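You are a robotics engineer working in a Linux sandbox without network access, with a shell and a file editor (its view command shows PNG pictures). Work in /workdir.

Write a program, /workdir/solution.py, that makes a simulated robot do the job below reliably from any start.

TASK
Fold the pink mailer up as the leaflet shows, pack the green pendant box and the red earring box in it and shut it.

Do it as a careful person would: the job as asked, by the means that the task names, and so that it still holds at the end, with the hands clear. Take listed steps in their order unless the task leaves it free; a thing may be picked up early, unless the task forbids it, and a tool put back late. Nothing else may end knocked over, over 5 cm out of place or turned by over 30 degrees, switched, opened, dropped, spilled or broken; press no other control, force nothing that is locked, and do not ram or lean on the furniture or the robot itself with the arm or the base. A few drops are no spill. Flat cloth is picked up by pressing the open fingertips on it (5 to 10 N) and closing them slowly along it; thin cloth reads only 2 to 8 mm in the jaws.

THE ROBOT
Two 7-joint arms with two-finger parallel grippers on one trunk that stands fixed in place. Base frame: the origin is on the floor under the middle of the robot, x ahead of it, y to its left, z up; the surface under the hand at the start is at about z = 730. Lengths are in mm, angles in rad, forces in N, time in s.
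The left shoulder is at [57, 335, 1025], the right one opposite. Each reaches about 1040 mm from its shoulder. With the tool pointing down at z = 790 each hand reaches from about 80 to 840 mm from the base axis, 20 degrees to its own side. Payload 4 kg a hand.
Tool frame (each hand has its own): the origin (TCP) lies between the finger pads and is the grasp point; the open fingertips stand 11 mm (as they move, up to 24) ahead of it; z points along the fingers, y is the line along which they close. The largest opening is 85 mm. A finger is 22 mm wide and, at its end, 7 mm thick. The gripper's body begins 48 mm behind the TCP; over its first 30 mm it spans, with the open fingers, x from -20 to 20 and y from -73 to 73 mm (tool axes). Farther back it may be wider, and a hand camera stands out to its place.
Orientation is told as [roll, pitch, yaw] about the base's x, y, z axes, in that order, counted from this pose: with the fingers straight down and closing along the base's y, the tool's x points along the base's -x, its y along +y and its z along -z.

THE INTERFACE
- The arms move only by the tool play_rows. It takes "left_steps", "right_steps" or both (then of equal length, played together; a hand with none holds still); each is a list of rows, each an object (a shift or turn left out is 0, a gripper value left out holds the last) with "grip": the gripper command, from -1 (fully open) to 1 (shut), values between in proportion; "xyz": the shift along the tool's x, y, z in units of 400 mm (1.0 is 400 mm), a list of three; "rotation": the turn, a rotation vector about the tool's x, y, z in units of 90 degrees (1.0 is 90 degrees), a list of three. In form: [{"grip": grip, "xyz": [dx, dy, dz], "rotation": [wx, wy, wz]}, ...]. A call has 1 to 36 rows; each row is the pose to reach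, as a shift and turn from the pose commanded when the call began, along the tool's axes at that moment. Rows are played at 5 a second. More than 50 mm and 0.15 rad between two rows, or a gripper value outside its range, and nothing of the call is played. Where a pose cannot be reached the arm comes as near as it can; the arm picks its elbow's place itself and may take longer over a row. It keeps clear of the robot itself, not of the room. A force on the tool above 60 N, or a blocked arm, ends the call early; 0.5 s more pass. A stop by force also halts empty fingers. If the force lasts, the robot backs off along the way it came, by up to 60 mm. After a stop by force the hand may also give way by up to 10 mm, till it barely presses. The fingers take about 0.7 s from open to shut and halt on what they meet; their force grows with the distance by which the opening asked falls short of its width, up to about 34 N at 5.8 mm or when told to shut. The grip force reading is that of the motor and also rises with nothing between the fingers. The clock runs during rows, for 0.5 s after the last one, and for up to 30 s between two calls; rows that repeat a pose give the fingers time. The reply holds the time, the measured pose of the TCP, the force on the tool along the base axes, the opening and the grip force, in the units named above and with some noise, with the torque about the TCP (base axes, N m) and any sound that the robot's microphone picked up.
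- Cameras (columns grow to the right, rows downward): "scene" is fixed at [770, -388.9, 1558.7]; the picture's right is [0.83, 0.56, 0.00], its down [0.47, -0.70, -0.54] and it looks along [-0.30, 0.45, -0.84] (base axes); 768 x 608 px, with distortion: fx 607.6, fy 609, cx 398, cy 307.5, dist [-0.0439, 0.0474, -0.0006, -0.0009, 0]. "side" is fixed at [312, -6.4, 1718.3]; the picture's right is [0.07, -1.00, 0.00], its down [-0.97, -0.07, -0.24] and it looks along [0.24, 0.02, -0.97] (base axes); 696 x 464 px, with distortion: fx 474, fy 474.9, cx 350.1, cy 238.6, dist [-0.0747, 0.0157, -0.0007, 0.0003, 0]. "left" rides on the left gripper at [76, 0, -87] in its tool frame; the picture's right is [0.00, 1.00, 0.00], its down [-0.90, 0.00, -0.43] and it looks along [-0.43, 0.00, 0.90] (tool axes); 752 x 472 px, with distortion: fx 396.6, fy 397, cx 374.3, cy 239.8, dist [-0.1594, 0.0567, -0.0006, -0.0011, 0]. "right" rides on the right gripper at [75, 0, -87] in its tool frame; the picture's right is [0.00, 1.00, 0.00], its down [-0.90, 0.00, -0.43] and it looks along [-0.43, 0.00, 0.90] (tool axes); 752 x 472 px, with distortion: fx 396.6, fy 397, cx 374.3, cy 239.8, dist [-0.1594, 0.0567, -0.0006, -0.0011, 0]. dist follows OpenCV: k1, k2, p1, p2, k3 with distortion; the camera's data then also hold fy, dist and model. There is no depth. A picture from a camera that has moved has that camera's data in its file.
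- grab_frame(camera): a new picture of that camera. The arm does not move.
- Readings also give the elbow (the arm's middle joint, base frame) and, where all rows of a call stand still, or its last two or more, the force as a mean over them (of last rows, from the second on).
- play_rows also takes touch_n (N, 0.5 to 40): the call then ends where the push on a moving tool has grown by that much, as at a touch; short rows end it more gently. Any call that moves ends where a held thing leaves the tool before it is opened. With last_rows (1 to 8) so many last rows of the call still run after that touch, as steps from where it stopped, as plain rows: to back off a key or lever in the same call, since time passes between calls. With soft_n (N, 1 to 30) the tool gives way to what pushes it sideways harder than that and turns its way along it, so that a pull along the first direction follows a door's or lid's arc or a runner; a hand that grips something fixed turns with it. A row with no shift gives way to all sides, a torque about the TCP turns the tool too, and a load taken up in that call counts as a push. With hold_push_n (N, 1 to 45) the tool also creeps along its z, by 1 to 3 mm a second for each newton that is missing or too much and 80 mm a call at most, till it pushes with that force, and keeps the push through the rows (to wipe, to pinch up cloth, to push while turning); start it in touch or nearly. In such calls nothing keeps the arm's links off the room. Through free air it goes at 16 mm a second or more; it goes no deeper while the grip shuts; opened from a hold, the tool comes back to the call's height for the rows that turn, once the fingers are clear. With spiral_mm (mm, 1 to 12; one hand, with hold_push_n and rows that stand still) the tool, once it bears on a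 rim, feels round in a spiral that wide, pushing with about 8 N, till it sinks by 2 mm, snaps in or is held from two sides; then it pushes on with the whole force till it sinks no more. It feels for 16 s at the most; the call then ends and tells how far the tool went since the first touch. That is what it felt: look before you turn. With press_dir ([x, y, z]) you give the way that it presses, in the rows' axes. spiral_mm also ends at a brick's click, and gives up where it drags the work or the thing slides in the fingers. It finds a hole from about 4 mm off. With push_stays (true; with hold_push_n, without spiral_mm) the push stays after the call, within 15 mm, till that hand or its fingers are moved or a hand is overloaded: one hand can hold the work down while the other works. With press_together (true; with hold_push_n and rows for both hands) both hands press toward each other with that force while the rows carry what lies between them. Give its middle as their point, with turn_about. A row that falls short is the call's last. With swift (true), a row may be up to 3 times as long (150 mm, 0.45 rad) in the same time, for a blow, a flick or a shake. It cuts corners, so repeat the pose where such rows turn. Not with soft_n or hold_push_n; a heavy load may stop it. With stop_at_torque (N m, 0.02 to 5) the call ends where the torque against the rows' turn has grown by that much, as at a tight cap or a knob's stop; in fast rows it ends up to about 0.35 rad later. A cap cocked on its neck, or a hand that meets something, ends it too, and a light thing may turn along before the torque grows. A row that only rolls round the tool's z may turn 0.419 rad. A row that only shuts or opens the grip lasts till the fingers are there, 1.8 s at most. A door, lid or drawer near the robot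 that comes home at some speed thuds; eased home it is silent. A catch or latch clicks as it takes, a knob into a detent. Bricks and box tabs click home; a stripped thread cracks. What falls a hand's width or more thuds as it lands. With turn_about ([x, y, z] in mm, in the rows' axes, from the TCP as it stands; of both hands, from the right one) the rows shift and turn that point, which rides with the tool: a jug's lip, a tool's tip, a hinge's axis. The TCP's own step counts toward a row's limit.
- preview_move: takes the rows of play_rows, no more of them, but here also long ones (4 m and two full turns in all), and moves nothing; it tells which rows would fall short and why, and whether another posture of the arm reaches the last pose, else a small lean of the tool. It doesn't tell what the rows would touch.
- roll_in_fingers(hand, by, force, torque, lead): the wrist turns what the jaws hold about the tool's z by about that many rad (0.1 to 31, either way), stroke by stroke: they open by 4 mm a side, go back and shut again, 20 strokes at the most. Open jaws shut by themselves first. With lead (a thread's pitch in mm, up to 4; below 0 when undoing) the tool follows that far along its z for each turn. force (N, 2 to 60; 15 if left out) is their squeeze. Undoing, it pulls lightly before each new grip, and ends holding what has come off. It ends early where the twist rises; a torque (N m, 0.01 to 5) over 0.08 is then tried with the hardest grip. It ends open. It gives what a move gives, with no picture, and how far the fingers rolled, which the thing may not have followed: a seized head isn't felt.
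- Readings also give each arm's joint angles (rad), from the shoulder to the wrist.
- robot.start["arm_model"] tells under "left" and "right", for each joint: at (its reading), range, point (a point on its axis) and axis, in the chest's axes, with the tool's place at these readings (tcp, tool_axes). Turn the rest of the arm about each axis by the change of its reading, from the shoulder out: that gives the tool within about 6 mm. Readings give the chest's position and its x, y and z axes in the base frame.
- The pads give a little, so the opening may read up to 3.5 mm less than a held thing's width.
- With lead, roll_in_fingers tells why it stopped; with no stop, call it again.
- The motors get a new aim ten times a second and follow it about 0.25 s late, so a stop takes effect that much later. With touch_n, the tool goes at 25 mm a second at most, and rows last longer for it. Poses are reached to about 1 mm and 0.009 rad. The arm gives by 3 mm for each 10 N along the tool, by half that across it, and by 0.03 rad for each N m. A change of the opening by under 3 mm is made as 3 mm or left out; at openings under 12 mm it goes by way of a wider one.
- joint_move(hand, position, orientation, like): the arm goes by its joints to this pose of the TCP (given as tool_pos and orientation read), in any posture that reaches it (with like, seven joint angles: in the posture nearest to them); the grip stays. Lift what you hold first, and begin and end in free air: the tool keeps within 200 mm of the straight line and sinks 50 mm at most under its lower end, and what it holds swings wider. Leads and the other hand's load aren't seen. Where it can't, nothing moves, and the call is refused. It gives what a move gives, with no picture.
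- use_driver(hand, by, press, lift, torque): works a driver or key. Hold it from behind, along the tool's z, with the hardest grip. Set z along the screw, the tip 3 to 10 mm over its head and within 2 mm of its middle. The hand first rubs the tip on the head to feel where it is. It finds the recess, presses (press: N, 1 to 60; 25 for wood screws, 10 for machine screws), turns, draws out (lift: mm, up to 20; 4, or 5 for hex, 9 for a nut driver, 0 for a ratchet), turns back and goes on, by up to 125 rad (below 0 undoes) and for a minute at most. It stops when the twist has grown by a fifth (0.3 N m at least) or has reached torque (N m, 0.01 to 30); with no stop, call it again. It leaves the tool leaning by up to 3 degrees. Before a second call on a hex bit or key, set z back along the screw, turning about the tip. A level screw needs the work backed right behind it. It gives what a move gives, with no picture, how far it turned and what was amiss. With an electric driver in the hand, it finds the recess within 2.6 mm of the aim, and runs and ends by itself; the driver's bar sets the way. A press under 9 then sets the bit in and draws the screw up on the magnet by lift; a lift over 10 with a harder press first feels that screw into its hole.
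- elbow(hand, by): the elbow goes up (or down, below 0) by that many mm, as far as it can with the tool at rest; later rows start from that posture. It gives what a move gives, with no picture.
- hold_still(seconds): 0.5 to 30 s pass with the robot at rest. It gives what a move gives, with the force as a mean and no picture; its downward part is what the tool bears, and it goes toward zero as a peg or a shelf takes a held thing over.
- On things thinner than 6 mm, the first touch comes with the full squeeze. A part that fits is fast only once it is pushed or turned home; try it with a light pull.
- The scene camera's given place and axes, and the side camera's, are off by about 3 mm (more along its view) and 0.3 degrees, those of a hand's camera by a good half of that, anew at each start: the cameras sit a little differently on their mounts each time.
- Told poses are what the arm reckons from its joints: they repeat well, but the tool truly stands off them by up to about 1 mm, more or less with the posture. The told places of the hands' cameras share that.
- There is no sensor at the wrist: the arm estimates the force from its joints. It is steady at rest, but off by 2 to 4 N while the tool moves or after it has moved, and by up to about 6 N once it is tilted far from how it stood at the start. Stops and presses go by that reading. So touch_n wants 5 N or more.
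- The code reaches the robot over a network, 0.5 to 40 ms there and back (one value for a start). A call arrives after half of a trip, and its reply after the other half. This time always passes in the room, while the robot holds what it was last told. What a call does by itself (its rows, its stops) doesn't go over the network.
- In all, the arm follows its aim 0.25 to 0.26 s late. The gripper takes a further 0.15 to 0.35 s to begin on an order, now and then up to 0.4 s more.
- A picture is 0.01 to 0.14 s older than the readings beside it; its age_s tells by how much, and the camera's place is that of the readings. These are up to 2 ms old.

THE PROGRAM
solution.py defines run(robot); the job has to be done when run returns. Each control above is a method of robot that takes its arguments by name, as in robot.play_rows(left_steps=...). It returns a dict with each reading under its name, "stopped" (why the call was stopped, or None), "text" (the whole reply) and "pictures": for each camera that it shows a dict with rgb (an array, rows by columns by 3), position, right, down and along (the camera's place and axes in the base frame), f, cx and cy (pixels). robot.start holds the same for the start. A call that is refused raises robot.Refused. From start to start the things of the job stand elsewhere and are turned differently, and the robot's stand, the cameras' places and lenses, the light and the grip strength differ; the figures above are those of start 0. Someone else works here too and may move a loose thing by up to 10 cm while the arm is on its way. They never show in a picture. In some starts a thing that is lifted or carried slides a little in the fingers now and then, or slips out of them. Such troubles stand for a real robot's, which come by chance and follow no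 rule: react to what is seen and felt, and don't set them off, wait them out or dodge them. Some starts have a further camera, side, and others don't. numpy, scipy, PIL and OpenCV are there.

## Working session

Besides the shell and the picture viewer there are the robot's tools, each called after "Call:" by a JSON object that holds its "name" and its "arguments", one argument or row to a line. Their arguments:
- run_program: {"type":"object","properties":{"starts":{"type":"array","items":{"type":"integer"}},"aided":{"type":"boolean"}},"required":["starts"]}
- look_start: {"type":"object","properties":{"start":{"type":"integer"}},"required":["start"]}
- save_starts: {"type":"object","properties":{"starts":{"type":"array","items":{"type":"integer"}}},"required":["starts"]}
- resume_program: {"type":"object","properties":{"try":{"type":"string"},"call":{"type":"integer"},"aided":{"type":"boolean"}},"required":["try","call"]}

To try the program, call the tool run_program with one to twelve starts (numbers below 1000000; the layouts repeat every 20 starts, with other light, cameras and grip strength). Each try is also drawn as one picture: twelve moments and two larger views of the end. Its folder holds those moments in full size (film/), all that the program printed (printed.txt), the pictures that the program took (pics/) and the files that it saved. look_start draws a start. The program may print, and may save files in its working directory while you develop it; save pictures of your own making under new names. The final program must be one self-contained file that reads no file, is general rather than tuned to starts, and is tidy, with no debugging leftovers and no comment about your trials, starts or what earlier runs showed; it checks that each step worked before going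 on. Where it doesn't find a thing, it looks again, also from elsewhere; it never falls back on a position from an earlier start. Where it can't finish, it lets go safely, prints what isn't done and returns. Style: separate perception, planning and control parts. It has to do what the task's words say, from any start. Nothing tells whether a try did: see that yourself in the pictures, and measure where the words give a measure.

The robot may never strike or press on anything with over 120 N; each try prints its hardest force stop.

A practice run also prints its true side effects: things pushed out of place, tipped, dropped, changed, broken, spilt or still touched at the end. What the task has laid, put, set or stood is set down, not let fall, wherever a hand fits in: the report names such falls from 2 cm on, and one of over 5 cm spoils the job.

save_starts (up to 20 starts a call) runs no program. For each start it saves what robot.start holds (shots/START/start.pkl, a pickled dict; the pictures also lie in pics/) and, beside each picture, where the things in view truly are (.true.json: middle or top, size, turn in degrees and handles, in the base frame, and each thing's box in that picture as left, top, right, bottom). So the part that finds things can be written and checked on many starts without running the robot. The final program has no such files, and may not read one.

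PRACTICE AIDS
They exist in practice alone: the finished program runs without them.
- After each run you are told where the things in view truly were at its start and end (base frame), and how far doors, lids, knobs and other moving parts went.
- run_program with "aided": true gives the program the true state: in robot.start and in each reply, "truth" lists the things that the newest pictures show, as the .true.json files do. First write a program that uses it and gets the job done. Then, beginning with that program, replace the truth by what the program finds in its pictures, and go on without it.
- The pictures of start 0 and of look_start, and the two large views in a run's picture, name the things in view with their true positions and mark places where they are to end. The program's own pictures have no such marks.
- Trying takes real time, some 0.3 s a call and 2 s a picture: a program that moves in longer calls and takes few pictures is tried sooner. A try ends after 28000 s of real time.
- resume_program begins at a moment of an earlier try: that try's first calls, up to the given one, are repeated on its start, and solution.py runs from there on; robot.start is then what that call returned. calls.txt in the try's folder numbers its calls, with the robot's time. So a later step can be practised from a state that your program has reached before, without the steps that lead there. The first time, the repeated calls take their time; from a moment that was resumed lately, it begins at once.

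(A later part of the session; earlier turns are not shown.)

```bash
cd /workdir/dev && cat e_steps.py
```

```text
# ---------------------------------------------------------------- the job

TABLE_MIDDLE = vec(-40, 520, 0)
OTHER_VIEWS = (vec(-140, 440, 0), vec(60, 500, 0), vec(-140, 540, 0), vec(0, 400, 0))
NEAREST_VIEW, NEAREST_EDGE = 380.0, 228.0
GOES, ROUNDS = 3, 9


class Station:
    """Keeps track of where things are, and takes the hands to them and back to where they can look."""

    def __init__(self, hands, eyes):
        self.hands, self.eyes = hands, eyes
        self.mailer, self.boxes, self.sighted = state_at(TABLE_MIDDLE), {}, set()
        self.clutter = self.flat_place = self.folding_place = None

    @property
    def place(self):
        return place_of(self.mailer)

    def at(self, hand, pose, place=None):
        """A pose of the hands' ways as that hand's pose in the bench frame."""
        return placed(hand, pose.mirrored(SIGN[hand]), self.place if place is None else place)

    def follow(self, hand, poses, **options):
        self.hands.move(hand, *[self.at(hand, pose) for pose in poses], **options)

    def views(self, centre, pose=lookout(), stagger=0.0):
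        """Takes both hands up to their lookouts over that point; gives their pictures. With the left one
        nearer to the robot by some stagger, no wall is seen edge-on by both."""
        ways = {}
        for hand in SIGN:
            y = max(centre[1], NEAREST_VIEW) - stagger * (hand == LEFT)
            start, goal = self.hands.aim[hand], self.at(hand, pose, (centre[0], y, 0))
            ways[hand] = [start.at_height(max(start.tip[2], OVER_WALLS)), goal.but(twist=start.twist, opening=start.opening),
                          goal.but(twist=start.twist), goal]
        self.hands.move_both(ways)
        self.hands.settle()
        return self.eyes.take(*SIGN)

    def survey(self):
        """Finds the blank and the boxes and picks the places to work at."""
        pictures = self.eyes.first_pictures()
        self.turn_to({hand: pose.but(twist=-180 * SIGN[hand]) for hand, pose in self.hands.aim.items()})
        for elsewhere in OTHER_VIEWS:
            guess = self.eyes.search_mailer(state_at(TABLE_MIDDLE), pictures, 380, 180)
            views = [view for pose in (lookout(-180), lookout()) for view in self.views(place_of(guess) + vec(0, 30, 0), pose)]
            blank = self.eyes.calibrate(guess, views)
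            if blank is not None:
                break
            pictures = self.views(elsewhere) + self.eyes.take(*self.eyes.fixed)
        else:
            raise Trouble("the mailer is not to be seen")
        self.mailer, pictures = blank, pictures + views
        for box in (GREEN_BOX, RED_BOX):
            self.locate(box, pictures)
        self.clutter = self.eyes.clutter(pictures, blank, self.boxes.values())
        self.flat_place, self.folding_place = work_places(self.clutter)

    def locate(self, box, pictures):
        """Searches the whole table for a box, in these pictures and then from elsewhere."""
        for elsewhere in OTHER_VIEWS:
            place = self.eyes.find_box(box, pictures, TABLE_MIDDLE + vec(90, 40, 0), 380)
            if place is not None:
                self.boxes[box] = place
                return
            pictures = self.views(elsewhere) + self.eyes.take(*self.eyes.fixed)
        raise Trouble(f"the {box.name} is not to be seen")

    def look(self, hinges):
        """Finds the mailer's place, the folds of these hinges (each with its greatest one), and the boxes anew."""
        for shift in ((0, 0), (0, -35), (50, 20), (-50, 20)):
            pictures = self.views(self.place[:2] + shift, stagger=70)
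            mailer = self.eyes.follow_mailer(self.mailer, pictures, hinges)
            if mailer is not None:
                break
        else:
            raise Trouble("the mailer is not to be seen")
        self.mailer = mailer
        seen = {box: self.eyes.find_box(box, pictures, place, 130) for box, place in self.boxes.items()}
        self.sighted = {box for box, place in seen.items() if place is not None}
        self.boxes.update({box: seen[box] for box in self.sighted})

    def confirm(self):
        if self.eyes.has_moved(self.mailer, self.eyes.take(*SIGN)):
            raise Mishap("the mailer is not where it was")

    def turn_to(self, goals):
        """Turns hands where they are and takes them to these poses in the bench frame."""
        ways = {}
        for hand, goal in goals.items():
            ready = self.hands.aim[hand].but(opening=goal.opening)
            ways[hand] = [ready, ready.but(twist=goal.twist), goal]
        self.hands.move_both(ways)

    def waiting_pose(self, hand):
        x = max((place[0] for place in (self.place, self.flat_place, self.folding_place)), key=lambda x: x * SIGN[hand])
        return self.at(hand, aside(), (x, self.folding_place[1], 0))

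    def approach(self, goals):
        """Takes the hands from their lookouts to these poses, or aside, and checks that the mailer has stayed."""
        self.turn_to({hand: self.at(hand, goals[hand]) if hand in goals else self.waiting_pose(hand) for hand in SIGN})
        self.confirm()

    def hold_down(self, hand, way, force):
        self.follow(hand, way[:-1] + [way[-1].shifted(z=2)], pace=20)
        self.hands.press(hand, force)
        self.confirm()

    def withdraw(self):
        """Frees both hands from wherever they are, so that they can go straight up to their lookouts."""
        for hand in SIGN:
            try:
                self.hands.back_out(hand)
                pose = self.hands.aim[hand]
                if pose.tip[1] > self.place[1] + 30 and SIGN[hand] * (pose.tip[0] - self.place[0]) < 200:
                    out = pose.but(tip=(self.place[0] + 200 * SIGN[hand], *pose.tip[1:]))
                    self.hands.move(hand, out, out.at_height(250), pace=20)
            except Mishap as mishap:
                print(f"While withdrawing the {hand} hand: {mishap}.")


class Folder(Station):
    """The steps that fold the mailer. Each is told how many goes at it have failed before."""

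    def lift_edge(self, hand, first, second, direction):
        """Takes up the edge of a panel that lies flat; the direction is the one toward its hinge."""
        self.follow(hand, [second[0].at_height(20), second[0]], pace=20)
        toward_hinge = spin(self.mailer["yaw"]) @ (direction * (SIGN[hand], 1, 1))
        self.hands.push_along(hand, [self.at(hand, pose) for pose in first], toward_hinge, 11)
        self.follow(hand, [second[0].at_height(30), second[0]], pace=15)
        self.follow(hand, second[1:], pace=4)

    def push_round(self, hand, way, seconds=5):
        """Takes a panel along to the end of the way, lets its crease set and eases it back."""
        self.follow(hand, way, pace=10, firm=True)
        self.hands.wait(seconds)
        self.follow(hand, way[-2:-7:-1], pace=15)

    def room_in_front(self):
        """How much farther from the robot the flat blank lies than a hand needs to take up its front edge."""
        return min(self.at(hand, front_lifting_ways(0)[1][0]).tip[1] for hand in SIGN) - NEAREST_EDGE

    def drag_away(self):
        """Drags the flat blank away from the robot. It follows the fingers about half of the way."""
        self.approach({RIGHT: blank_hold().at_height(60)})
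        self.hold_down(RIGHT, [blank_hold()], 20)
        self.hands.drag(RIGHT, min(2 * (12 - self.room_in_front()), 110))
        self.hands.ease(RIGHT)

    def raise_front_wall(self, failed):
        def poses(option):
            hand, side_lean = option
            ways = front_lifting_ways(side_lean)
            return [(hand, self.at(hand, pose)) for way in ways for pose in way] + [(OTHER[hand], self.at(OTHER[hand], blank_hold()))]

        hands = (RIGHT, LEFT) if self.mailer["yaw"] > 12 else (LEFT, RIGHT)
        hand, side_lean = easiest([(hand, lean) for lean in (0, 12, 22) for hand in hands], poses)
        first, second, fold = front_lifting_ways(side_lean)
        self.approach({hand: second[0].at_height(60), OTHER[hand]: blank_hold().at_height(60)})
        self.hold_down(OTHER[hand], [blank_hold()], 42)
        self.lift_edge(hand, first, second, vec(0, 1, 0))
        self.follow(hand, fold, pace=8)
        self.hands.wait(2 + 3 * failed)
        self.follow(hand, fold[-2::-1] + [fold[0].shifted(y=-15)], pace=15)
        self.hands.ease(OTHER[hand])

    def pinch_front_wall(self, hand, pinch, other_goals=()):
        wide = pinch.but(opening=60, squeeze=False).shifted(y=-8, z=4)
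        self.approach({hand: wide.backed(75), **dict(other_goals)})
        self.follow(hand, [wide] + [pinch.but(opening=30, squeeze=False)] * 2 + [pinch] * 5, pace=20)
        if self.hands.opening(hand) < 1:
            raise Mishap("the fingers missed the front wall")
        self.mailer["front wall"] = 90 + pinch.lean[1]
        self.confirm()

    def release_front_wall(self, hand, pinch):
        free = pinch.but(opening=60, squeeze=False).shifted(y=-6, z=4)
        self.follow(hand, [pinch] + [free] * 4 + [free.backed(60)], pace=20)

    def choose_pinch(self, other_poses=lambda hand, swing: []):
        """The hand, its swing and its pose for sliding the mailer, such that these poses are reached too."""
        def poses(option):
            hand, swing = option
            return [(hand, self.at(hand, front_pinch(0, wall, swing), place))
                    for place in (self.place, self.folding_place)] + other_poses(hand, swing)

        wall = np.clip(self.mailer["front wall"], 78, 90)
        hand, swing = easiest([(hand, swing) for swing in (0, 15, 30) for hand in SIGN], poses)
        return hand, swing, front_pinch(0, wall, swing)

    def slide(self, hand, pinch, goal):
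        way = [self.at(hand, pinch.shifted(z=4), place) for place in np.linspace(self.place, goal, 7)]
        self.hands.move(hand, *way, self.at(hand, pinch, goal), pace=12, turning=3)
        self.mailer.update(zip(PLACE, goal))

    def slide_back(self):
        hand, _, pinch = self.choose_pinch()
        self.pinch_front_wall(hand, pinch)
        self.slide(hand, pinch, self.folding_place)
        self.release_front_wall(hand, pinch)

    def raise_back_wall(self, failed):
        """Tips the floor over by the front wall while the other hand keeps the lid on the table."""
        def poses(hand, swing):
            way = [front_pinch(0, 78, swing)] + tipping_ways(swing)[0]
            return [(hand, self.at(hand, pose, self.flat_place)) for pose in way] + [(OTHER[hand], self.at(OTHER[hand], hold, self.flat_place))]

        hold = lid_hold()
        hand, swing, pinch = self.choose_pinch(poses)
        holder, (over, back, down) = OTHER[hand], tipping_ways(swing)
        self.pinch_front_wall(hand, pinch)
        self.slide(hand, pinch, self.flat_place)
        self.turn_to({holder: self.at(holder, hold.at_height(OVER_WALLS))})
        self.hold_down(holder, [hold], 20)
        self.follow(hand, over, pace=12)
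        self.hands.wait(5 + 3 * failed)
        self.follow(hand, back, pace=14)
        self.hands.ease(holder)
        self.follow(holder, [hold.shifted(x=20, z=25), hold.shifted(x=150, z=50)], pace=25)
        self.follow(hand, down, pace=14)
        self.slide(hand, down[-1], self.folding_place)
        self.release_front_wall(hand, front_pinch(0, 72, swing))
        self.hands.move(holder, self.hands.aim[holder].at_height(220))

    def overbend_walls(self, failed):
        """Folds the front and the back wall so far that they stay nearly upright."""
        def poses(side_lean):
            return [(LEFT, self.at(LEFT, pose)) for way in ways_to_walls(side_lean, self.mailer["back wall"]) for pose in way]

        side_lean, last = easiest((12, 17, 22), poses), OVERBEND + 3 * failed
        to_front, to_lid, to_back, away = ways_to_walls(side_lean, self.mailer["back wall"])
        self.approach({LEFT: to_front[0], RIGHT: side_hold().at_height(60)})
        self.hold_down(RIGHT, [side_hold()], 42)
        if self.mailer["front wall"] < STANDING[0]:
            way = overbending_way(1, side_lean, last)
            self.follow(LEFT, to_front[1:], pace=20)
            self.push_round(LEFT, way, 7)
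            self.follow(LEFT, [way[1].at_height(OVER_WALLS)], pace=25)
        if self.mailer["back wall"] < STANDING[0]:
            self.follow(LEFT, to_lid, pace=40)
            self.follow(LEFT, to_back, pace=12)
            self.push_round(LEFT, overbending_way(-1, side_lean, last), 7)
            self.follow(LEFT, away, pace=25)
        self.hands.ease(RIGHT)

    def fold_ears(self, hand, failed):
        beside = ear_way(1, 150)[0].but(tip=(150, -30, 26))
        self.approach({hand: beside.at_height(OVER_WALLS), OTHER[hand]: floor_hold_way()[0]})
        self.hold_down(OTHER[hand], floor_hold_way(), 36)
        for way_in, ear in ((1, "front ear"), (-1, "back ear")):
            if self.mailer[f"{hand} {ear}"] < SQUARE[0]:
                way = ear_way(way_in, 150 + 5 * failed)
                self.follow(hand, [beside, way[0].shifted(x=35, z=12)], pace=25)
                self.push_round(hand, way)
                self.follow(hand, [way[5].shifted(x=45, z=12)], pace=16)
        if self.mailer[f"{OTHER[hand]} back ear"] > SQUARE[0]:
            way = squaring_way()
            self.follow(hand, way[:2], pace=25)
            self.follow(hand, way[2:] * 4, pace=5)
            self.follow(hand, way[1::-1], pace=20)
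        self.follow(hand, [beside], pace=30)
        self.hands.ease(OTHER[hand])

    def crease_side(self, hand, failed):
        """Raises a side and breaks the crease between its outer wall and the strip along its top."""
        first, second, arc, leave = side_lifting_ways()
        flat = self.mailer[f"{hand} outer wall"] < 25
        self.approach({hand: second[0].at_height(OVER_WALLS) if flat else leave[-1], OTHER[hand]: floor_hold_way()[0]})
        self.hold_down(OTHER[hand], floor_hold_way(), 42)
        if flat:
            self.lift_edge(hand, first, second, vec(-1, 0, 0))
            self.follow(hand, arc, pace=7)
            self.hands.wait(3)
            self.follow(hand, leave, pace=16)
        ready = strip_clamp(38, 26, 50, out=12)
        self.follow(hand, [ready.backed(85), ready], pace=20)
        self.follow(hand, [strip_clamp(50, 18, 24, 6), strip_clamp(65, 10, 20, 4), strip_clamp(80, 10, 16)], pace=7)
        self.follow(hand, [strip_clamp(80, 10)] * 2)
        if self.hands.opening(hand) < 1:
            raise Mishap("the fingers missed the side")
        self.follow(hand, [strip_clamp(outer, lean, push=push) for outer, lean, push in
                           ((65, 6, 0), (50, 0, 2), (35, -8, 5), (22, -18, 9), (16, -27, 11))], pace=6, firm=True)
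        self.mailer[f"{hand} strip"] = 52
        self.hands.wait(5 + 2 * failed)
        self.follow(hand, [strip_clamp(30, -27, push=2), strip_clamp(45, -24), strip_clamp(55, -22)], pace=7)
        self.follow(hand, [strip_clamp(55, -22, 60, 8), strip_clamp(55, -10, 60, 70), over_side()], pace=15)
        self.hands.ease(OTHER[hand])

    def roll_side(self, hand, failed):
        """Rolls a side over the ears and seats its tabs in the floor's slots."""
        way, rolled = rolling_way(), self.mailer[f"{hand} outer wall"] > 80
        if rolled:
            way = [way[5].at_height(OVER_WALLS)] + way[5:]
        self.pinch_front_wall(OTHER[hand], wall_hold(), {hand: way[0] if rolled else over_side()})
        self.follow(hand, way[:1], pace=20)
        self.follow(hand, way[1:], pace=8)
        clicks = self.hands.clicks
        self.follow(hand, [side_squeeze(opening) for opening in (24, 18, 12, 9.4, 9.4)])
        self.follow(hand, [side_squeeze(9.4, -10)] * 3, pace=3, firm=True)
        eased, top = side_squeeze(9.4, 7), Pose((75, SIDE_Y, 74), 0, (0, -3))
        loose = eased.but(opening=30, squeeze=False)
        self.follow(hand, [eased, loose], pace=8)
        self.follow(hand, [loose.at_height(85)], pace=25)
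        if self.hands.clicks > clicks:
            self.seated.add(hand)
            self.mailer[f"{hand} strip"] = 92
            self.follow(hand, [top.at_height(85), top], pace=25)
            self.follow(hand, [top.at_height(54)] * 3, pace=4, firm=True)
            self.follow(hand, [top], pace=14)
        self.release_front_wall(OTHER[hand], wall_hold())

    def fold_flap_and_left_wing(self, failed):
        """The left hand folds them while the right one clamps the lid."""
        flap, wing, ready = flap_way(132 + 3 * failed), wing_way(3, 160 + 4 * failed), lid_clamp(50).backed(100)
        self.approach({RIGHT: ready.shifted(x=80), LEFT: flap[0].shifted(x=90, z=45)})
        self.follow(RIGHT, [ready, lid_clamp(50), lid_clamp(20), lid_clamp(), lid_clamp()], pace=20)
        if self.hands.opening(RIGHT) < 1:
            raise Mishap("the fingers missed the lid")
        if self.mailer["flap"] < TUCKING[0]:
            self.follow(LEFT, [flap[0].shifted(z=45), flap[0]], pace=30)
            self.push_round(LEFT, flap)
            self.follow(LEFT, [flap[4].shifted(z=25), flap[4].shifted(x=150, z=25)], pace=30)
        if self.mailer["left wing"] < SQUARE[0]:
            self.follow(LEFT, [wing[0].shifted(x=60, z=100), wing[0].shifted(x=50, z=40), wing[0]], pace=30)
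            self.push_round(LEFT, wing)
            self.follow(LEFT, [wing[4].shifted(x=40)], pace=20)
        self.follow(RIGHT, [lid_clamp(30), lid_clamp(50).backed(20), ready, ready.shifted(x=60)], pace=20)

    def fold_right_wing(self, failed):
        """The right hand folds it while the left one bears on a packed box."""
        wing, hold = wing_way(7, 160 + 4 * failed), load_hold_way()
        self.approach({LEFT: hold[0].shifted(x=30, z=30), RIGHT: wing[0].shifted(x=100, y=15, z=60)})
        self.hold_down(LEFT, hold, 38)
        self.follow(RIGHT, [wing[0].shifted(x=60, y=15, z=20), wing[0]], pace=25)
        self.push_round(RIGHT, wing)
        self.follow(RIGHT, [wing[4].shifted(x=40)], pace=20)
        self.hands.ease(LEFT)
        self.follow(LEFT, hold[-2::-1], pace=25)

    def shut_lid(self, failed):
        """The right hand tucks the flap in and presses the lid home; the left one backs the mailer."""
        lid = np.clip(UPRIGHT - self.mailer["lid"], 45, UPRIGHT)
        top, stop, (lower, tuck, press) = lid_straddle(lid, 70), backstop(), shutting_ways(lid)
        self.approach({RIGHT: top.shifted(z=50), LEFT: stop.shifted(x=170, y=25, z=90)})
        self.follow(RIGHT, [top.shifted(z=8)], pace=20)
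        self.follow(RIGHT, lower, pace=8)
        self.follow(LEFT, [stop.shifted(x=150, y=25, z=50), stop.shifted(y=25, z=10), stop], pace=25)
        for pose in tuck + press:
            self.follow(RIGHT, [pose], pace=5, firm=True)
        self.hands.wait(5 + 2 * failed)
        self.follow(RIGHT, [press[-1].shifted(z=60)], pace=12)
        self.follow(LEFT, [stop.shifted(y=25, z=10), stop.shifted(x=100, y=25, z=100)], pace=25)


class Packer(Folder):
    """The steps in which the right hand moves a box."""

    def corridor(self, pose, height):
        """The pose shifted into the free lane to the right of the mailer."""
        return pose.but(tip=(max(pose.tip[0], self.place[0] + 235), pose.tip[1], height))

    def pick(self, box):
        """Takes a box from where it is seen to stand and lifts it; gives the grip in the box's frame. The
        fingers square up a box that is turned further than the wrist can follow."""
        def held(lean):
            yaw = min(grip_turn(box, self.boxes[box], self.clutter), 20)
            return placed(RIGHT, box_grip(box, lean), (*self.boxes[box][:2], yaw))

        def wide(lean, distance):
            return held(lean).but(opening=box.width + 20, squeeze=False).backed(distance)

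        lean = easiest((5, 15, 25), lambda lean: [(RIGHT, wide(lean, 50))])
        view = wide(lean, 0).but(lean=(0, -20)).backed(130)
        self.turn_to({LEFT: self.waiting_pose(LEFT), RIGHT: self.at(RIGHT, aside(), (*self.place[:2], 0))})
        self.hands.move(RIGHT, self.corridor(view, 150), view)
        for near in (False, True, True, True):
            if near:
                self.hands.move(RIGHT, wide(lean, 50), pace=25)
            expected, seen = self.boxes[box], self.eyes.find_box(box, self.eyes.take(RIGHT), self.boxes[box], 130)
            if seen is None:
                self.withdraw()
                self.locate(box, self.views(self.place))
                raise Mishap(f"the {box.name} is not where it was")
            self.boxes[box] = seen
            if near and np.linalg.norm((seen - expected)[:2]) < 8:
                break
        self.hands.move(RIGHT, wide(lean, 25), wide(lean, 0), held(lean), held(lean), pace=15)
        if abs(self.hands.opening(RIGHT) - box.width) > 6:
            raise Mishap(f"the fingers missed the {box.name}")
        self.hands.move(RIGHT, held(lean).at_height(CARRYING_HEIGHT), pace=20, carrying=True)
        return box_grip(box, lean)

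    def set_down(self, box, pose):
        self.hands.move(RIGHT, pose.backed(14), pace=15, carrying=True)
        self.hands.move(RIGHT, pose.backed(-3), touch_n=5, carrying=True)
        free = self.hands.aim[RIGHT].but(opening=box.width + 5, squeeze=False)
        self.hands.move(RIGHT, free, free, free.backed(30), free.backed(85), pace=15)

    def park(self, box, rooms):
        goal = parking_place(self.clutter, rooms, self.boxes[box], [place for other, place in self.boxes.items() if other is not box])
        put = placed(RIGHT, self.pick(box), goal)
        self.hands.move(RIGHT, put.at_height(CARRYING_HEIGHT), pace=25, carrying=True)
        self.set_down(box, put)
        self.boxes[box] = goal
        self.hands.move(RIGHT, self.corridor(self.hands.aim[RIGHT], 180), self.at(RIGHT, aside(), (*self.place[:2], 0)))

    def pack(self, box, side, failed):
        grip = self.pick(box)
        berth, beside = box_berth(grip, side), grip.but(tip=(235, -12, CARRYING_HEIGHT))
        over = berth.backed(75)
        self.hands.move(RIGHT, self.corridor(self.hands.aim[RIGHT], CARRYING_HEIGHT), self.at(RIGHT, beside), pace=30, carrying=True)
        self.follow(RIGHT, [beside.but(tip=(150, -12, OVER_WALLS)), over.shifted(y=-10, z=12), over], pace=25, carrying=True)
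        self.set_down(box, self.at(RIGHT, berth))
        self.boxes[box] = vec(*self.at(RIGHT, berth).tip[:2], self.mailer["yaw"])

    def is_packed(self, box):
        return box in self.sighted and within([(self.place, ((-56, 56, -36, 36),))], *self.boxes[box][:2])


# Folds as (least, usual, most).
RAISED, STANDING, SQUARE, TUCKING = (45, 58, 100), (76, 88, 104), (74, 88, 110), (55, 74, 110)
AJAR, ROLLED, SHUT = (22, 40, 80), (82, 90, 98), (85, 91, 100)
BENT, TURNED_IN = (-20, 14, 120), (-20, 87, 120)
Step = namedtuple("Step", "name action folds check", defaults=[lambda: True])


class Job(Packer):
    """Goes through the leaflet's steps, and looks after each whether it has worked."""

    def __init__(self, hands, eyes):
        super().__init__(hands, eyes)
        self.seated = set()
        self.steps = [Step("raising the front wall", self.raise_front_wall, {"front wall": RAISED}),
                      Step("raising the back wall", self.raise_back_wall, {"back wall": RAISED, "front wall": RAISED}),
                      Step("setting both walls upright", self.overbend_walls, {"back wall": STANDING, "front wall": STANDING})]
        for side in (RIGHT, LEFT):
            self.steps.append(Step(f"folding the {side} ears in", partial(self.fold_ears, side),
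                                   {f"{side} front ear": SQUARE, f"{side} back ear": SQUARE}))
        for side in (LEFT, RIGHT):
            outer, inner = f"{side} outer wall", f"{side} inner wall"
            self.steps += [Step(f"raising the {side} side", partial(self.crease_side, side), {outer: AJAR, inner: BENT}),
                           Step(f"rolling the {side} side into its slots", partial(self.roll_side, side),
                                {outer: ROLLED, inner: TURNED_IN}, partial(self.seated.__contains__, side))]
        for box, side in ((GREEN_BOX, -1), (RED_BOX, 1)):
            self.steps.append(Step(f"packing the {box.name}", partial(self.pack, box, side), {}, partial(self.is_packed, box)))
        self.steps += [Step("folding the flap and the left wing", self.fold_flap_and_left_wing, {"left wing": SQUARE, "flap": TUCKING}),
                       Step("folding the right wing", self.fold_right_wing, {"right wing": SQUARE}),
                       Step("shutting the lid", self.shut_lid, {"lid": SHUT})]

    def do(self):
        self.survey()
        while self.steps:
            self.perform(self.steps[0])
            del self.steps[0]

    def hindrance(self):
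        """What has to be put right before the next step, as a function that does so, or None."""
        if len(self.seated) < 2:
            rooms = rooms_needed(self.mailer, self.flat_place, self.folding_place)
            for box, place in self.boxes.items():
                if within(rooms, *place[:2], np.hypot(box.width, box.length) / 2 + 4):
                    return partial(self.park, box, rooms)
        if self.mailer["front wall"] < RAISED[0] and self.mailer["back wall"] < RAISED[0] and self.room_in_front() < 0:
            return self.drag_away
        astray = np.abs(self.place - self.folding_place) > (12, 15, 5)
        if astray.any() and self.mailer["back wall"] > RAISED[0] and self.mailer["lid"] < 20:
            return self.slide_back
        return None

    def perform(self, step):
        failed = 0
        for _ in range(ROUNDS):
            chore = self.hindrance()
            try:
                if chore:
                    chore()
                else:
                    step.action(failed)
                    self.mailer.update({hinge: usual for hinge, (_, usual, _) in step.folds.items()})
                    failed += 1
            except Mishap as mishap:
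                print(f"While {step.name}: {mishap}.")
                self.withdraw()
            self.look({} if chore else {hinge: most for hinge, (_, _, most) in step.folds.items()})
            if step.check() and all(least <= self.mailer[hinge] <= most for hinge, (least, _, most) in step.folds.items()):
                return
            if failed == GOES:
                break
        raise Trouble(f"{step.name} did not work")


def run(robot):
    job = Job(Hands(robot), Eyes(robot))
    try:
        job.do()
    except (Trouble, Mishap) as trouble:
        job.withdraw()
        print(f"Stopped: {trouble}. Not done: {', '.join(step.name for step in job.steps)}.")
    else:
        print("The mailer is folded, packed and shut.")
```

```bash
cd /workdir/dev && cat p_see.py; cat dev_log.py
```

```text
# ---------------------------------------------------------------- perception: the shapes of the things

CARD = 2.6


class Shape:
    """A thing of flat panels, each given as name: (parent, point on its hinge, hinge axis, outline) in the
    plane in which they all lie when unfolded. The first panel lies level at the given height."""

    def __init__(self, panels, colour, thickness=0.0, height=0.0, spacing=6.0):
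        self.panels, self.colour, self.thickness, self.height = panels, colour, thickness, height
        outlines = [np.array(panel[3], float) for panel in panels.values()]
        self.corner = np.floor(np.vstack(outlines).min(axis=0)) - 4
        columns, rows = (np.vstack(outlines).max(axis=0) + 5 - self.corner).astype(int) * 2
        self.chart = np.full((rows, columns), -1, np.int16)
        for index, outline in enumerate(outlines):
            cv2.fillPoly(self.chart, [np.round((outline - self.corner) * 2).astype(np.int32)], index)
        rim = []
        for index, outline in enumerate(outlines):
            sense = np.sign(cv2.contourArea(outline.astype(np.float32), oriented=True))
            for start, end in zip(outline, np.roll(outline, -1, axis=0)):
                count, (x, y) = int(np.linalg.norm(end - start) / spacing + 0.4), sense * unit(end - start)
                rim += [(*start + (end - start) * (step + 0.5) / count, 0, y, -x, 0, index) for step in range(count)]
        rim = np.array(rim)
        self.rim, self.outward, self.owner = rim[:, :3], rim[:, 3:6], rim[:, 6].astype(int)
        self.cut = self.panel_at(self.rim + 1.2 * self.outward) < 0

    def panel_at(self, points):
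        """The number of the panel under each point of the unfolded plane, or -1."""
        cell = np.clip(np.round((points[..., :2] - self.corner) * 2), 0, np.array(self.chart.shape[::-1]) - 1).astype(int)
        return self.chart[cell[..., 1], cell[..., 0]]

    def frames(self, state):
        """The rotations and shifts that take each panel's middle plane to where it is."""
        frames = {}
        for name, (parent, point, axis, _) in self.panels.items():
            if parent is None:
                frames[name] = spin(state["yaw"]), vec(state["x"], state["y"], self.height + self.thickness / 2)
            else:
                (axes, shift), fold, point = frames[parent], turn((*axis, 0), state[name]), vec(*point, 0)
                frames[name] = axes @ fold, axes @ (point - fold @ point) + shift
        return tuple(np.array(part) for part in zip(*frames.values()))

    def skin(self, state, spacing):
        """Points spread evenly over all panels."""
        rows, columns = np.mgrid[spacing:self.chart.shape[0]:2 * spacing, spacing:self.chart.shape[1]:2 * spacing]
        owner = self.chart[rows, columns]
        flat = np.dstack([columns / 2 + self.corner[0], rows / 2 + self.corner[1], 0 * rows])[owner >= 0]
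        return carried(self.frames(state), owner[owner >= 0], flat)

    def crossings(self, frames, eye, points):
        """For each panel and point, at what share of the way from the eye to the point the line of sight
        meets that panel; inf where it passes it by."""
        axes, shifts = frames
        start = np.einsum("pi,pij->pj", eye - shifts, axes)[:, None]
        way = (points - eye) @ axes
        share = -start[..., 2] / np.where(np.abs(way[..., 2]) < 1e-6, 1e-6, way[..., 2])
        met = self.panel_at(start + share[..., None] * way) == np.arange(len(axes))[:, None]
        return np.where(met & (share > 0), share, np.inf)

    def outline(self, frames, eye):
        """The rim points at which the thing's colour ends, as seen from the eye: their panels, where they
        lie on the unfolded face that is turned to the eye, and which way the colour ends in the room."""
        axes = frames[0][self.owner]
        sight = unit(carried(frames, self.owner, self.rim) - eye)
        facing = -np.sum(sight * axes[:, :, 2], axis=1)
        flat = self.rim + np.sign(facing)[:, None] * vec(0, 0, self.thickness / 2)
        points, outward = carried(frames, self.owner, flat), np.einsum("nij,nj->ni", axes, self.outward)
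        across = unit(np.cross(np.cross(axes[:, :, 2], outward), sight))
        across *= np.sign(np.sum(across * outward, axis=1))[:, None]
        others = np.arange(len(frames[0]))[:, None] != self.owner
        inside, outside = (np.where(others, self.crossings(frames, eye, points + step * across), np.inf).min(axis=0)
                           for step in (-3, 3.5))
        cut_shows = self.cut & (np.sum(outward * sight, axis=1) < -0.55) & (outside > 1.01)
        usable = (inside > 0.995) & (np.abs(facing) > 0.17) & (np.isinf(outside) | cut_shows)
        return self.owner[usable], flat[usable], across[usable]


def carried(frames, owner, flat):
    return np.einsum("nij,nj->ni", frames[0][owner], flat) + frames[1][owner]


def mailer_shape():
    def whole(half):
        return half + [(-x, y) for x, y in reversed(half) if x]

    panels = {
        "floor": (None, None, None, whole([(83, -54), (83, 54)])),
        "front wall": ("floor", (0, -54), (-1, 0), whole([(0, -108), (7, -111), (10, -118), (80, -118), (80, -54)])),
        "back wall": ("floor", (0, 54), (1, 0), whole([(80, 54), (80, 119)])),
        "lid": ("back wall", (0, 119), (1, 0), whole([(71.5, 119), (71.5, 223.6)])),
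        "flap": ("lid", (0, 223.6), (1, 0), whole([(66.5, 223.6), (66.5, 261), (64, 271), (57, 278), (47, 280.5)]))}
    right_half = {
        "front ear": ("front wall", [(80, -57), (80, -116), (105, -115), (128, -101), (128, -61), (124, -57)]),
        "back ear": ("back wall", [(80, 57), (124, 57), (128, 61), (128, 102), (105, 116), (80, 117)]),
        "outer wall": ("floor", [(83, -55), (148.2, -55), (148.2, 55), (83, 55)]),
        "strip": ("outer wall", [(148.2, -51), (155, -51), (155, 51), (148.2, 51)]),
        "inner wall": ("strip", [(155, -51), (218.5, -48), (218.5, 48), (155, 51)]),
        "wing": ("lid", [(71.5, 121.5), (84, 123), (95, 128), (105, 136), (115, 147), (126.5, 165), (126.5, 196), (71.5, 217)])}
    for side, sign in SIGN.items():
        for name, (parent, outline) in right_half.items():
            outline = [(sign * x, y) for x, y in outline]
            panels[f"{side} {name}"] = (parent if parent in panels else f"{side} {parent}", outline[0], (0, -sign), outline)
    return Shape(panels, "pink", CARD)


class Box(Shape):
    """A shut box: its top, with four sides folded down from it."""

    def __init__(self, name, colour, size):
        self.name, (self.width, self.length, height) = name, size
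        corners = [vec(self.width * x, self.length * y) / 2 for x, y in ((-1, -1), (1, -1), (1, 1), (-1, 1))]
        panels = {"top": (None, None, None, corners)}
        for index, (start, end) in enumerate(zip(corners, corners[1:] + corners[:1])):
            down = unit(start + end) * height
            panels[f"side {index}"] = ("top", start, unit(end - start), [start, end, end + down, start + down])
        super().__init__(panels, colour, height=height, spacing=4.0)
        self.cut[:] = False

    def state(self, place):
        return state_at(place, {name: 90.0 for name in self.panels})

    def probes(self):
        """Points on the top, which have its colour, and around it, which have not, with their weights."""
        top = self.owner == 0
        points = np.vstack([self.rim[top] * 0.8, self.rim[top] * 0.45, self.rim[top] + 16 * self.outward[top]])
        return points + vec(0, 0, self.height), np.repeat([0.5, 0.5, -1.0], top.sum()) / top.sum()


MAILER = mailer_shape()
GREEN_BOX = Box("green pendant box", "green", (50.0, 72.0, 20.0))
RED_BOX = Box("red earring box", "red", (46.0, 46.0, 22.0))


# ---------------------------------------------------------------- perception: pictures and fits

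def ramp(values, low, high):
    return np.clip((values - low) / (high - low), 0, 1)


class Picture:
    """A camera's picture as maps of how well each pixel shows each colour, and the way from room to pixel."""

    def __init__(self, camera, data):
        self.camera, self.eye = camera, from_base(data["position"])
        self.axes = TO_BENCH @ np.column_stack([data["right"], data["down"], data["along"]])
        self.focal, self.centre = vec(data["f"], data.get("fy", data["f"])), vec(data["cx"], data["cy"])
        self.distortion = data.get("dist", [0.0] * 5)
        red, green, blue = np.moveaxis(cv2.GaussianBlur(data["rgb"].astype(np.float32), (0, 0), 0.7), -1, 0)
        total = red + green + blue + 30
        magenta, warm = (red + blue - 2 * green) / total, (red - blue) / total
        brightness = total / np.percentile(total[::4, ::4], 80)
        black = (brightness < 0.3) & (np.abs(magenta) < 0.07) & (np.abs(warm) < 0.12)
        fingers = ndimage.maximum_filter(ndimage.minimum_filter(black, 7), 13)
        self.maps = {name: np.where(fingers, np.nan, values).astype(np.float32) for name, values in (
            ("pink", ramp(magenta, 0.0, 0.11) * ramp(warm, -0.02, 0.04)),
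            ("red", ramp(magenta, 0.16, 0.23) * ramp(warm, 0.1, 0.18)),
            ("green", ramp(-magenta, 0.05, 0.17) * ramp(warm, -0.14, -0.1)))}
        coloured = (np.abs(magenta + 0.02) > 0.075) | (np.abs(warm - 0.04) > 0.16)
        self.maps["not table"] = (coloured | (brightness < np.interp(warm, (0.08, 0.14), (0.33, 0.7)))).astype(np.float32)

    def pixels(self, points, offsets):
        """Where points show, given the cameras' offsets from their told places (shift and small turn)."""
        offset = offsets[self.camera]
        local = (points - self.eye) @ self.axes
        local = local + offset[:3] + np.cross(np.radians(offset[3:]), local)
        depth = np.maximum(local[..., 2], 1e-3)
        x, y = local[..., 0] / depth, local[..., 1] / depth
        k1, k2, p1, p2, k3 = self.distortion
        square = np.minimum(x * x + y * y, 2.0)
        bend = 1 + square * (k1 + square * (k2 + square * k3))
        return np.stack([x * bend + 2 * p1 * x * y + p2 * (square + 2 * x * x),
                         y * bend + 2 * p2 * x * y + p1 * (square + 2 * y * y)], axis=-1) * self.focal + self.centre

    def read(self, colour, pixels):
        """The colour's map at a table of pixels; nan where nothing is known."""
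        pixels = np.clip(pixels, -9, 9999).astype(np.float32)
        return cv2.remap(self.maps[colour], pixels[..., 0], pixels[..., 1], cv2.INTER_LINEAR, borderValue=np.nan)


class Edges:
    """Where a shape's colour ends in a picture, within so many pixels of where its state says it should."""

    def __init__(self, shape, frames, picture, offsets, within):
        self.picture = picture
        owner, flat, across = shape.outline(frames, picture.eye)
        points = carried(frames, owner, flat)
        pixels = picture.pixels(points, offsets)
        normals = unit(picture.pixels(points + across, offsets) - pixels)
        steps = np.arange(-within - 3, within + 4)
        lines = pixels[:, None] + steps[:, None] * normals[:, None]
        values = picture.read(shape.colour, lines) if len(lines) else np.zeros((0, len(steps)))
        known = np.isfinite(values[:, within:within + 7]).all(axis=1)
        drops = np.nan_to_num(values[:, :-4] + values[:, 1:-3] - values[:, 3:-1] - values[:, 4:]) / 2
        best = 1 + np.argmax((drops * np.exp(-(steps[2:-2] / (within + 1)) ** 2))[:, 1:-1], axis=1)
        before, peak, after = (np.take_along_axis(drops, best[:, None] + step, axis=1)[:, 0] for step in (-1, 0, 1))
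        shift = steps[2:-2][best] + np.clip((after - before) / np.maximum(4 * peak - 2 * (before + after), 1e-3), -1, 1)
        self.owner, self.flat, self.normals = owner[known], flat[known], normals[known]
        self.found, self.strength = (pixels + shift[:, None] * normals)[known], ramp(peak, 0.12, 0.4)[known]

    def misses(self, frames, offsets):
        pixels = self.picture.pixels(carried(frames, self.owner, self.flat), offsets)
        return np.sum((pixels - self.found) * self.normals, axis=1)


class Fit:
    """Brings a shape's state into line with pictures."""

    def __init__(self, shape, state, pictures, offsets):
        self.shape, self.state, self.pictures, self.offsets = shape, state.copy(), pictures, offsets.copy()

    def edges(self, within):
        frames = self.shape.frames(self.state)
        return [Edges(self.shape, frames, picture, self.offsets, within) for picture in self.pictures]

    def strengths(self, within=2, panel=None):
        """How clearly each point of the outline, or of one panel's part in it, is seen where it should be."""
        return np.concatenate([edges.strength if panel is None else edges.strength[edges.owner == list(self.shape.panels).index(panel)]
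                               for edges in self.edges(within)])

    def support(self, panel=None):
        strengths = self.strengths(panel=panel)
        return strengths.sum() / (len(strengths) + 2)

    def search(self, points, weights, centre, reach, yaws, cell):
        """Takes the place near the centre at which the weighted points show the colour best; gives how well."""
        count, margin = int(reach / cell), int(np.linalg.norm(points[:, :2], axis=1).max() / cell) + 2
        steps, size = np.arange(-count - margin, count + margin + 1) * cell, 2 * count + 1
        x, y = np.meshgrid(centre[0] + steps, centre[1] + steps)
        levels, layers = np.round(points[:, 2] / 21) * 21, {}
        for level in set(levels):
            grid = np.dstack([x, y, np.full_like(x, level)])
            seen = np.array([picture.read(self.shape.colour, picture.pixels(grid, self.offsets)) for picture in self.pictures])
            layers[level] = ((np.nansum(seen, axis=0) + 0.03) / (np.isfinite(seen).sum(axis=0) + 0.1)).astype(np.float32)
        best = -np.inf
        for yaw in yaws:
            cells = np.round((points @ spin(yaw).T)[:, :2] / cell).astype(int) + margin
            score = sum(np.float32(weight) * layers[level][row:row + size, column:column + size]
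                        for (column, row), level, weight in zip(cells, levels, weights))
            if score.max() > best:
                row, column = np.unravel_index(score.argmax(), score.shape)
                best = score.max()
                self.state.update(x=x[0, column + margin], y=y[row + margin, 0], yaw=float(yaw))
        return best

    def scan(self, hinge, angles):
        """Takes the fold of a hinge at which most of the outline is seen; in doubt, the nearest one."""
        def score(angle):
            self.state[hinge] = angle
            return np.sum(self.strengths(3) - 0.45) - 0.02 * abs(angle - expected)

        expected = self.state[hinge]
        self.state[hinge] = float(max(angles, key=score))

    def refine(self, freedom=(), cameras=(), widths=(12, 7, 4, 3)):
        """Shifts the place, the hinges that are given some freedom and these cameras' offsets till the
        outline lies on the edges."""
        names = {"x": 15, "y": 15, "yaw": 8, **dict(freedom)}
        spread = np.concatenate([list(names.values()), *[[1.0, 1.0, 1.3, 0.1, 0.1, 0.1]] * len(cameras)])
        first = np.concatenate([[self.state[name] for name in names], *[self.offsets[camera] for camera in cameras]])

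        def misses(shares, found):
            values = first + shares * spread
            self.state.update(zip(names, values))
            self.offsets.update(zip(cameras, values[len(names):].reshape(-1, 6)))
            frames = self.shape.frames(self.state)
            return np.concatenate([edges.misses(frames, self.offsets) for edges in found])

        shares = np.zeros(len(spread))
        for within in widths:
            found = self.edges(within)
            strength = np.concatenate([edges.strength for edges in found])
            miss = misses(shares, found)
            slopes = np.column_stack([(misses(shares + step, found) - miss) / 0.01 for step in 0.01 * np.eye(len(shares))])
            change = np.zeros(len(shares))
            for scale in (within / 2, within / 3, within / 3):
                weights = strength / (1 + ((miss + slopes @ change) / scale) ** 2) ** 2 / 8
                change = -np.linalg.solve(slopes.T * weights @ slopes + np.eye(len(shares)), slopes.T @ (weights * miss) + shares)
            shares = shares + change
            misses(shares, found)
        return self



import pickle, sys, time
NAMES = {'front wall': 'front wall', 'back wall': 'back wall', 'lid': 'lid', 'tuck flap': 'flap'}
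for _s in SIGN:
    for _a, _b in (('front ear',) * 2, ('back ear',) * 2, ('outer wall',) * 2, ('wall top', 'strip'), ('inner wall',) * 2, ('lid wing', 'wing')): NAMES[f'{_s} {_a}'] = f'{_s} {_b}'
ab = lambda n: {'front wall': 'front', 'back wall': 'back'}.get(n) or (''.join(w[0] for w in n.replace(' wall', '').split()).upper() if ' ' in n else n)
fmt = lambda v, d=0: ','.join(f'{x:.{d}f}' for x in v)
LOG = open('log.txt', 'w', buffering=1)
def log(*a): print(*a, file=LOG)
def where():
    f, out = sys._getframe(2), []
    while f:
        if f.f_code.co_name not in ('do', 'perform', 'call', 'play', 'move', 'move_both', 'follow', 'run', 'g', '<listcomp>', '<dictcomp>', 'take', 'note') and f.f_globals is globals(): out.append((f.f_code.co_name, f.f_lineno))
        f = f.f_back
    return f'{out[-1][0]}:{out[-1][1]}' + ('/' + out[0][0] if len(out) > 1 else '') if out else '?'
class Spy:
    def __init__(s, robot):
        s.r, s.start, s.Refused, s.truth, s.fresh, s.n, s.prev, s.job, s.pics, s.lastplace = robot, robot.start, robot.Refused, {}, {}, 0, {}, None, 0, {}; s.note(robot.start)
    def note(s, r):
        t = r.get('truth')
        if t:
            if isinstance(t, dict): t = t.get('things', [])
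            s.fresh = {x['name']: x for x in t}; s.truth.update(s.fresh)
        s.t = r.get('t', 0)
        return r
    def angles(s): return {NAMES[n[12:]]: t['now'] for n, t in s.truth.items() if n.startswith('pink mailer ') and n[12:] in NAMES}
    def place(s, n='pink mailer'):
        if n not in s.truth: return vec(0, 0, 0)
        t = s.truth[n]; return vec(*from_base(t['centre'])[:2], (t['yaw'] + 270) % 360 - 180)
    def state(s): return state_at(s.place(), s.angles())
    def __getattr__(s, n):
        f = getattr(s.r, n)
        def g(**k):
            r = s.note(f(**k)); s.n += 1
            if n == 'grab_frame': s.pics += 1; return r
            ex = [l[:110] for l in r.get('text', '').split('\n') if any(w in l for w in ('heard', 'short', 'reach'))]
            P = s.place(); R = spin(-P[2]); o = ''
            for h in SIGN:
                if n == 'hold_still' or h + '_steps' in k or abs(r[h + '_ft_force'][2]) > 8:
                    a = TO_BENCH @ Rotation.from_euler('xyz', r[h + '_orientation']).as_matrix() @ np.diag([-1., 1, -1]); w = min(max(r[h + '_width'], 0), 85)
                    o += f" {h[0].upper()}[{fmt(R @ (from_base(r[h + '_tool_pos']) + a[:, 2] * tip_reach(w) - vec(*P[:2], 0)))}|{fmt(R @ TO_BENCH @ r[h + '_ft_force'])}|w{w:.0f}|j{fmt(np.degrees(r[h + '_joint angles'])[[2, 6]])}]"
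            ch = {m: a for m, a in sorted(s.angles().items()) if abs(a - s.prev.get(m, 0)) > 1.5}; s.prev.update(ch)
            o += ' ' + ' '.join(f'{ab(m)}={a:.0f}' for m, a in ch.items())
            for m in ('pink mailer', GREEN_BOX.name, RED_BOX.name):
                if m in s.truth and np.abs(s.place(m) - s.lastplace.get(m, 999)).max() > 1.5:
                    s.lastplace[m] = s.place(m); o += f" @{m[0]}{fmt(s.place(m))}" + (f" z{s.truth[m]['centre'][2] - 730:.0f}" if m[0] != 'p' else '') + (f" tilt{s.truth[m]['tilt']}" if s.truth[m]['tilt'] else '')
            log(f'#{s.n} t{s.t:.0f} {where()}{o}' + (f" STOP {r['stopped'][:75]}" if r.get('stopped') else '') + (f' {ex}' if ex else ''))
            return r
        return g
class DevEyes(Eyes):
    """logs perception against the truth; with HELP it hands out the truth where perception is off"""
    def __init__(s, spy): Eyes.__init__(s, spy); s.spy, s.records, s.aided = spy, [], bool(spy.truth); s.help = HELP and s.aided
    def first_pictures(s):
        P = Eyes.first_pictures(s)
        for p in P: p.no = (0, p.camera)
        return P
    def take(s, *cameras):
        out = []
        for c in cameras: p = Eyes.take(s, c)[0]; p.no = (s.spy.pics, c); out.append(p)
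        return out
    def record(s, kind, pictures, **k):
        s.records.append(dict(kind=kind, n=s.spy.n, where=where(), pics=[p.no for p in pictures], truth=dict(s.spy.state()), fresh=list(s.spy.fresh), offsets=dict(s.offsets),
                              boxes={b.name: s.spy.place(b.name) for b in (GREEN_BOX, RED_BOX)}, **k))
        pickle.dump(s.records, open('records.pkl', 'wb'))
    def calibrate(s, blank, pictures):
        s.record('calibrate', pictures, state=dict(blank)); got = Eyes.calibrate(s, blank, pictures)
        log('  CAL', None if got is None else fmt(place_of(got) - s.spy.place(), 1), [fmt(o, 2) for o in s.offsets.values()])
        return got
    def follow_mailer(s, state, pictures, hinges):
        t0 = time.process_time(); s.record('follow', pictures, state=dict(state), hinges=dict(hinges)); got = Eyes.follow_mailer(s, state, pictures, hinges); T = s.spy.state()
        if got is None: log('  LOOK none'); return T if s.help else None
        e = place_of(got) - place_of(T); bad = [m for m in list(MAILER.panels)[1:] if abs(got[m] - T[m]) > 7]
        log(f'  LOOK err {fmt(e, 1)} sup {Fit(MAILER, got, pictures, s.offsets).support():.2f}', ' '.join(f'{ab(m)}={got[m]:.0f}/{T[m]:.0f}' for m in dict.fromkeys([*hinges, *bad])), f'{time.process_time() - t0:.1f}s')
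        if s.help:
            if np.abs(e).max() > 3.5: got.update(zip(PLACE, place_of(T))); print('SUB place', s.spy.n, fmt(e, 1))
            for m in hinges:
                if abs(got[m] - T[m]) > 5 and 'inner' not in m and abs(got[m] - T[m]) > 9: print('SUB', s.spy.n, ab(m), round(got[m]), round(T[m])); got[m] = T[m]
            for m in bad:
                if m not in hinges: got[m] = T[m]
        return got
    def has_moved(s, state, pictures):
        s.record('moved', pictures, state=dict(state)); got = Eyes.has_moved(s, state, pictures); e = place_of(state) - s.spy.place(); st = Fit(MAILER, state, pictures, s.offsets).strengths(within=9)
        log(f'  CONFIRM {got} err {fmt(e, 1)} n{len(st)} m{st.mean() if len(st) else 0:.2f}'); real = np.abs(e).max() > 6
        if s.help and real != got: print('SUB moved', s.spy.n, got, fmt(e)); return real
        return got
    def find_box(s, box, pictures, centre, reach):
        s.record('box', pictures, box=box.name, centre=centre, reach=reach); got = Eyes.find_box(s, box, pictures, centre, reach); T = s.spy.place(box.name); per = 90 if box is RED_BOX else 180
        e = None if got is None else vec(*(got - T)[:2], (got[2] - T[2] + per / 2) % per - per / 2)
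        log('  BOX', box.name[:3], None if e is None else fmt(e, 1))
        if s.help and (e is None or np.abs(e[:2]).max() > 6 or abs(e[2]) > 10) and False and box.name in s.spy.truth and 'lid' not in where() and 'wing' not in where():
            return T
        return got
class DevJob(Job):
    def perform(s, step):
        log('=====', step.name); Job.perform(s, step); print(f'ok {step.name} #{s.eyes.spy.n}') if VERBOSE else 0
    def survey(s):
        Job.survey(s); log('A', s.flat_place, 'B', s.folding_place); cv2.imwrite('clutter.png', cv2.resize((255 - s.clutter[::-1] * 255.).astype(np.uint8), None, fx=2, fy=2, interpolation=0))
        pickle.dump((s.clutter, s.flat_place, s.folding_place, dict(s.eyes.offsets)), open('survey.pkl', 'wb'))
HELP, VERBOSE, RESUME = True, False, None
def run(robot):
    spy = Spy(robot); job = DevJob(Hands(spy), DevEyes(spy))
    try:
        if RESUME:
            job.clutter, job.flat_place, job.folding_place, off = pickle.load(open(f'/workdir/runs/{RESUME[0]}/survey.pkl', 'rb')); job.eyes.offsets.update(off); job.seated = set(RESUME[2])
            job.eyes.take(*SIGN); job.mailer = spy.state(); job.boxes = {b: spy.place(b.name) for b in (GREEN_BOX, RED_BOX)}; job.look({}); del job.steps[:RESUME[1]]; job.survey = lambda: 0
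        job.do()
    except (Trouble, Mishap) as trouble:
        job.withdraw(); print(f"Stopped: {trouble}. #{spy.n} t{spy.t:.0f}")
    else: print(f"Done #{spy.n} t{spy.t:.0f}")
    if spy.truth: job.eyes.take(*SIGN); print(' '.join(f'{ab(m)}={a:.0f}' for m, a in sorted(spy.angles().items())), fmt(spy.place()))
```

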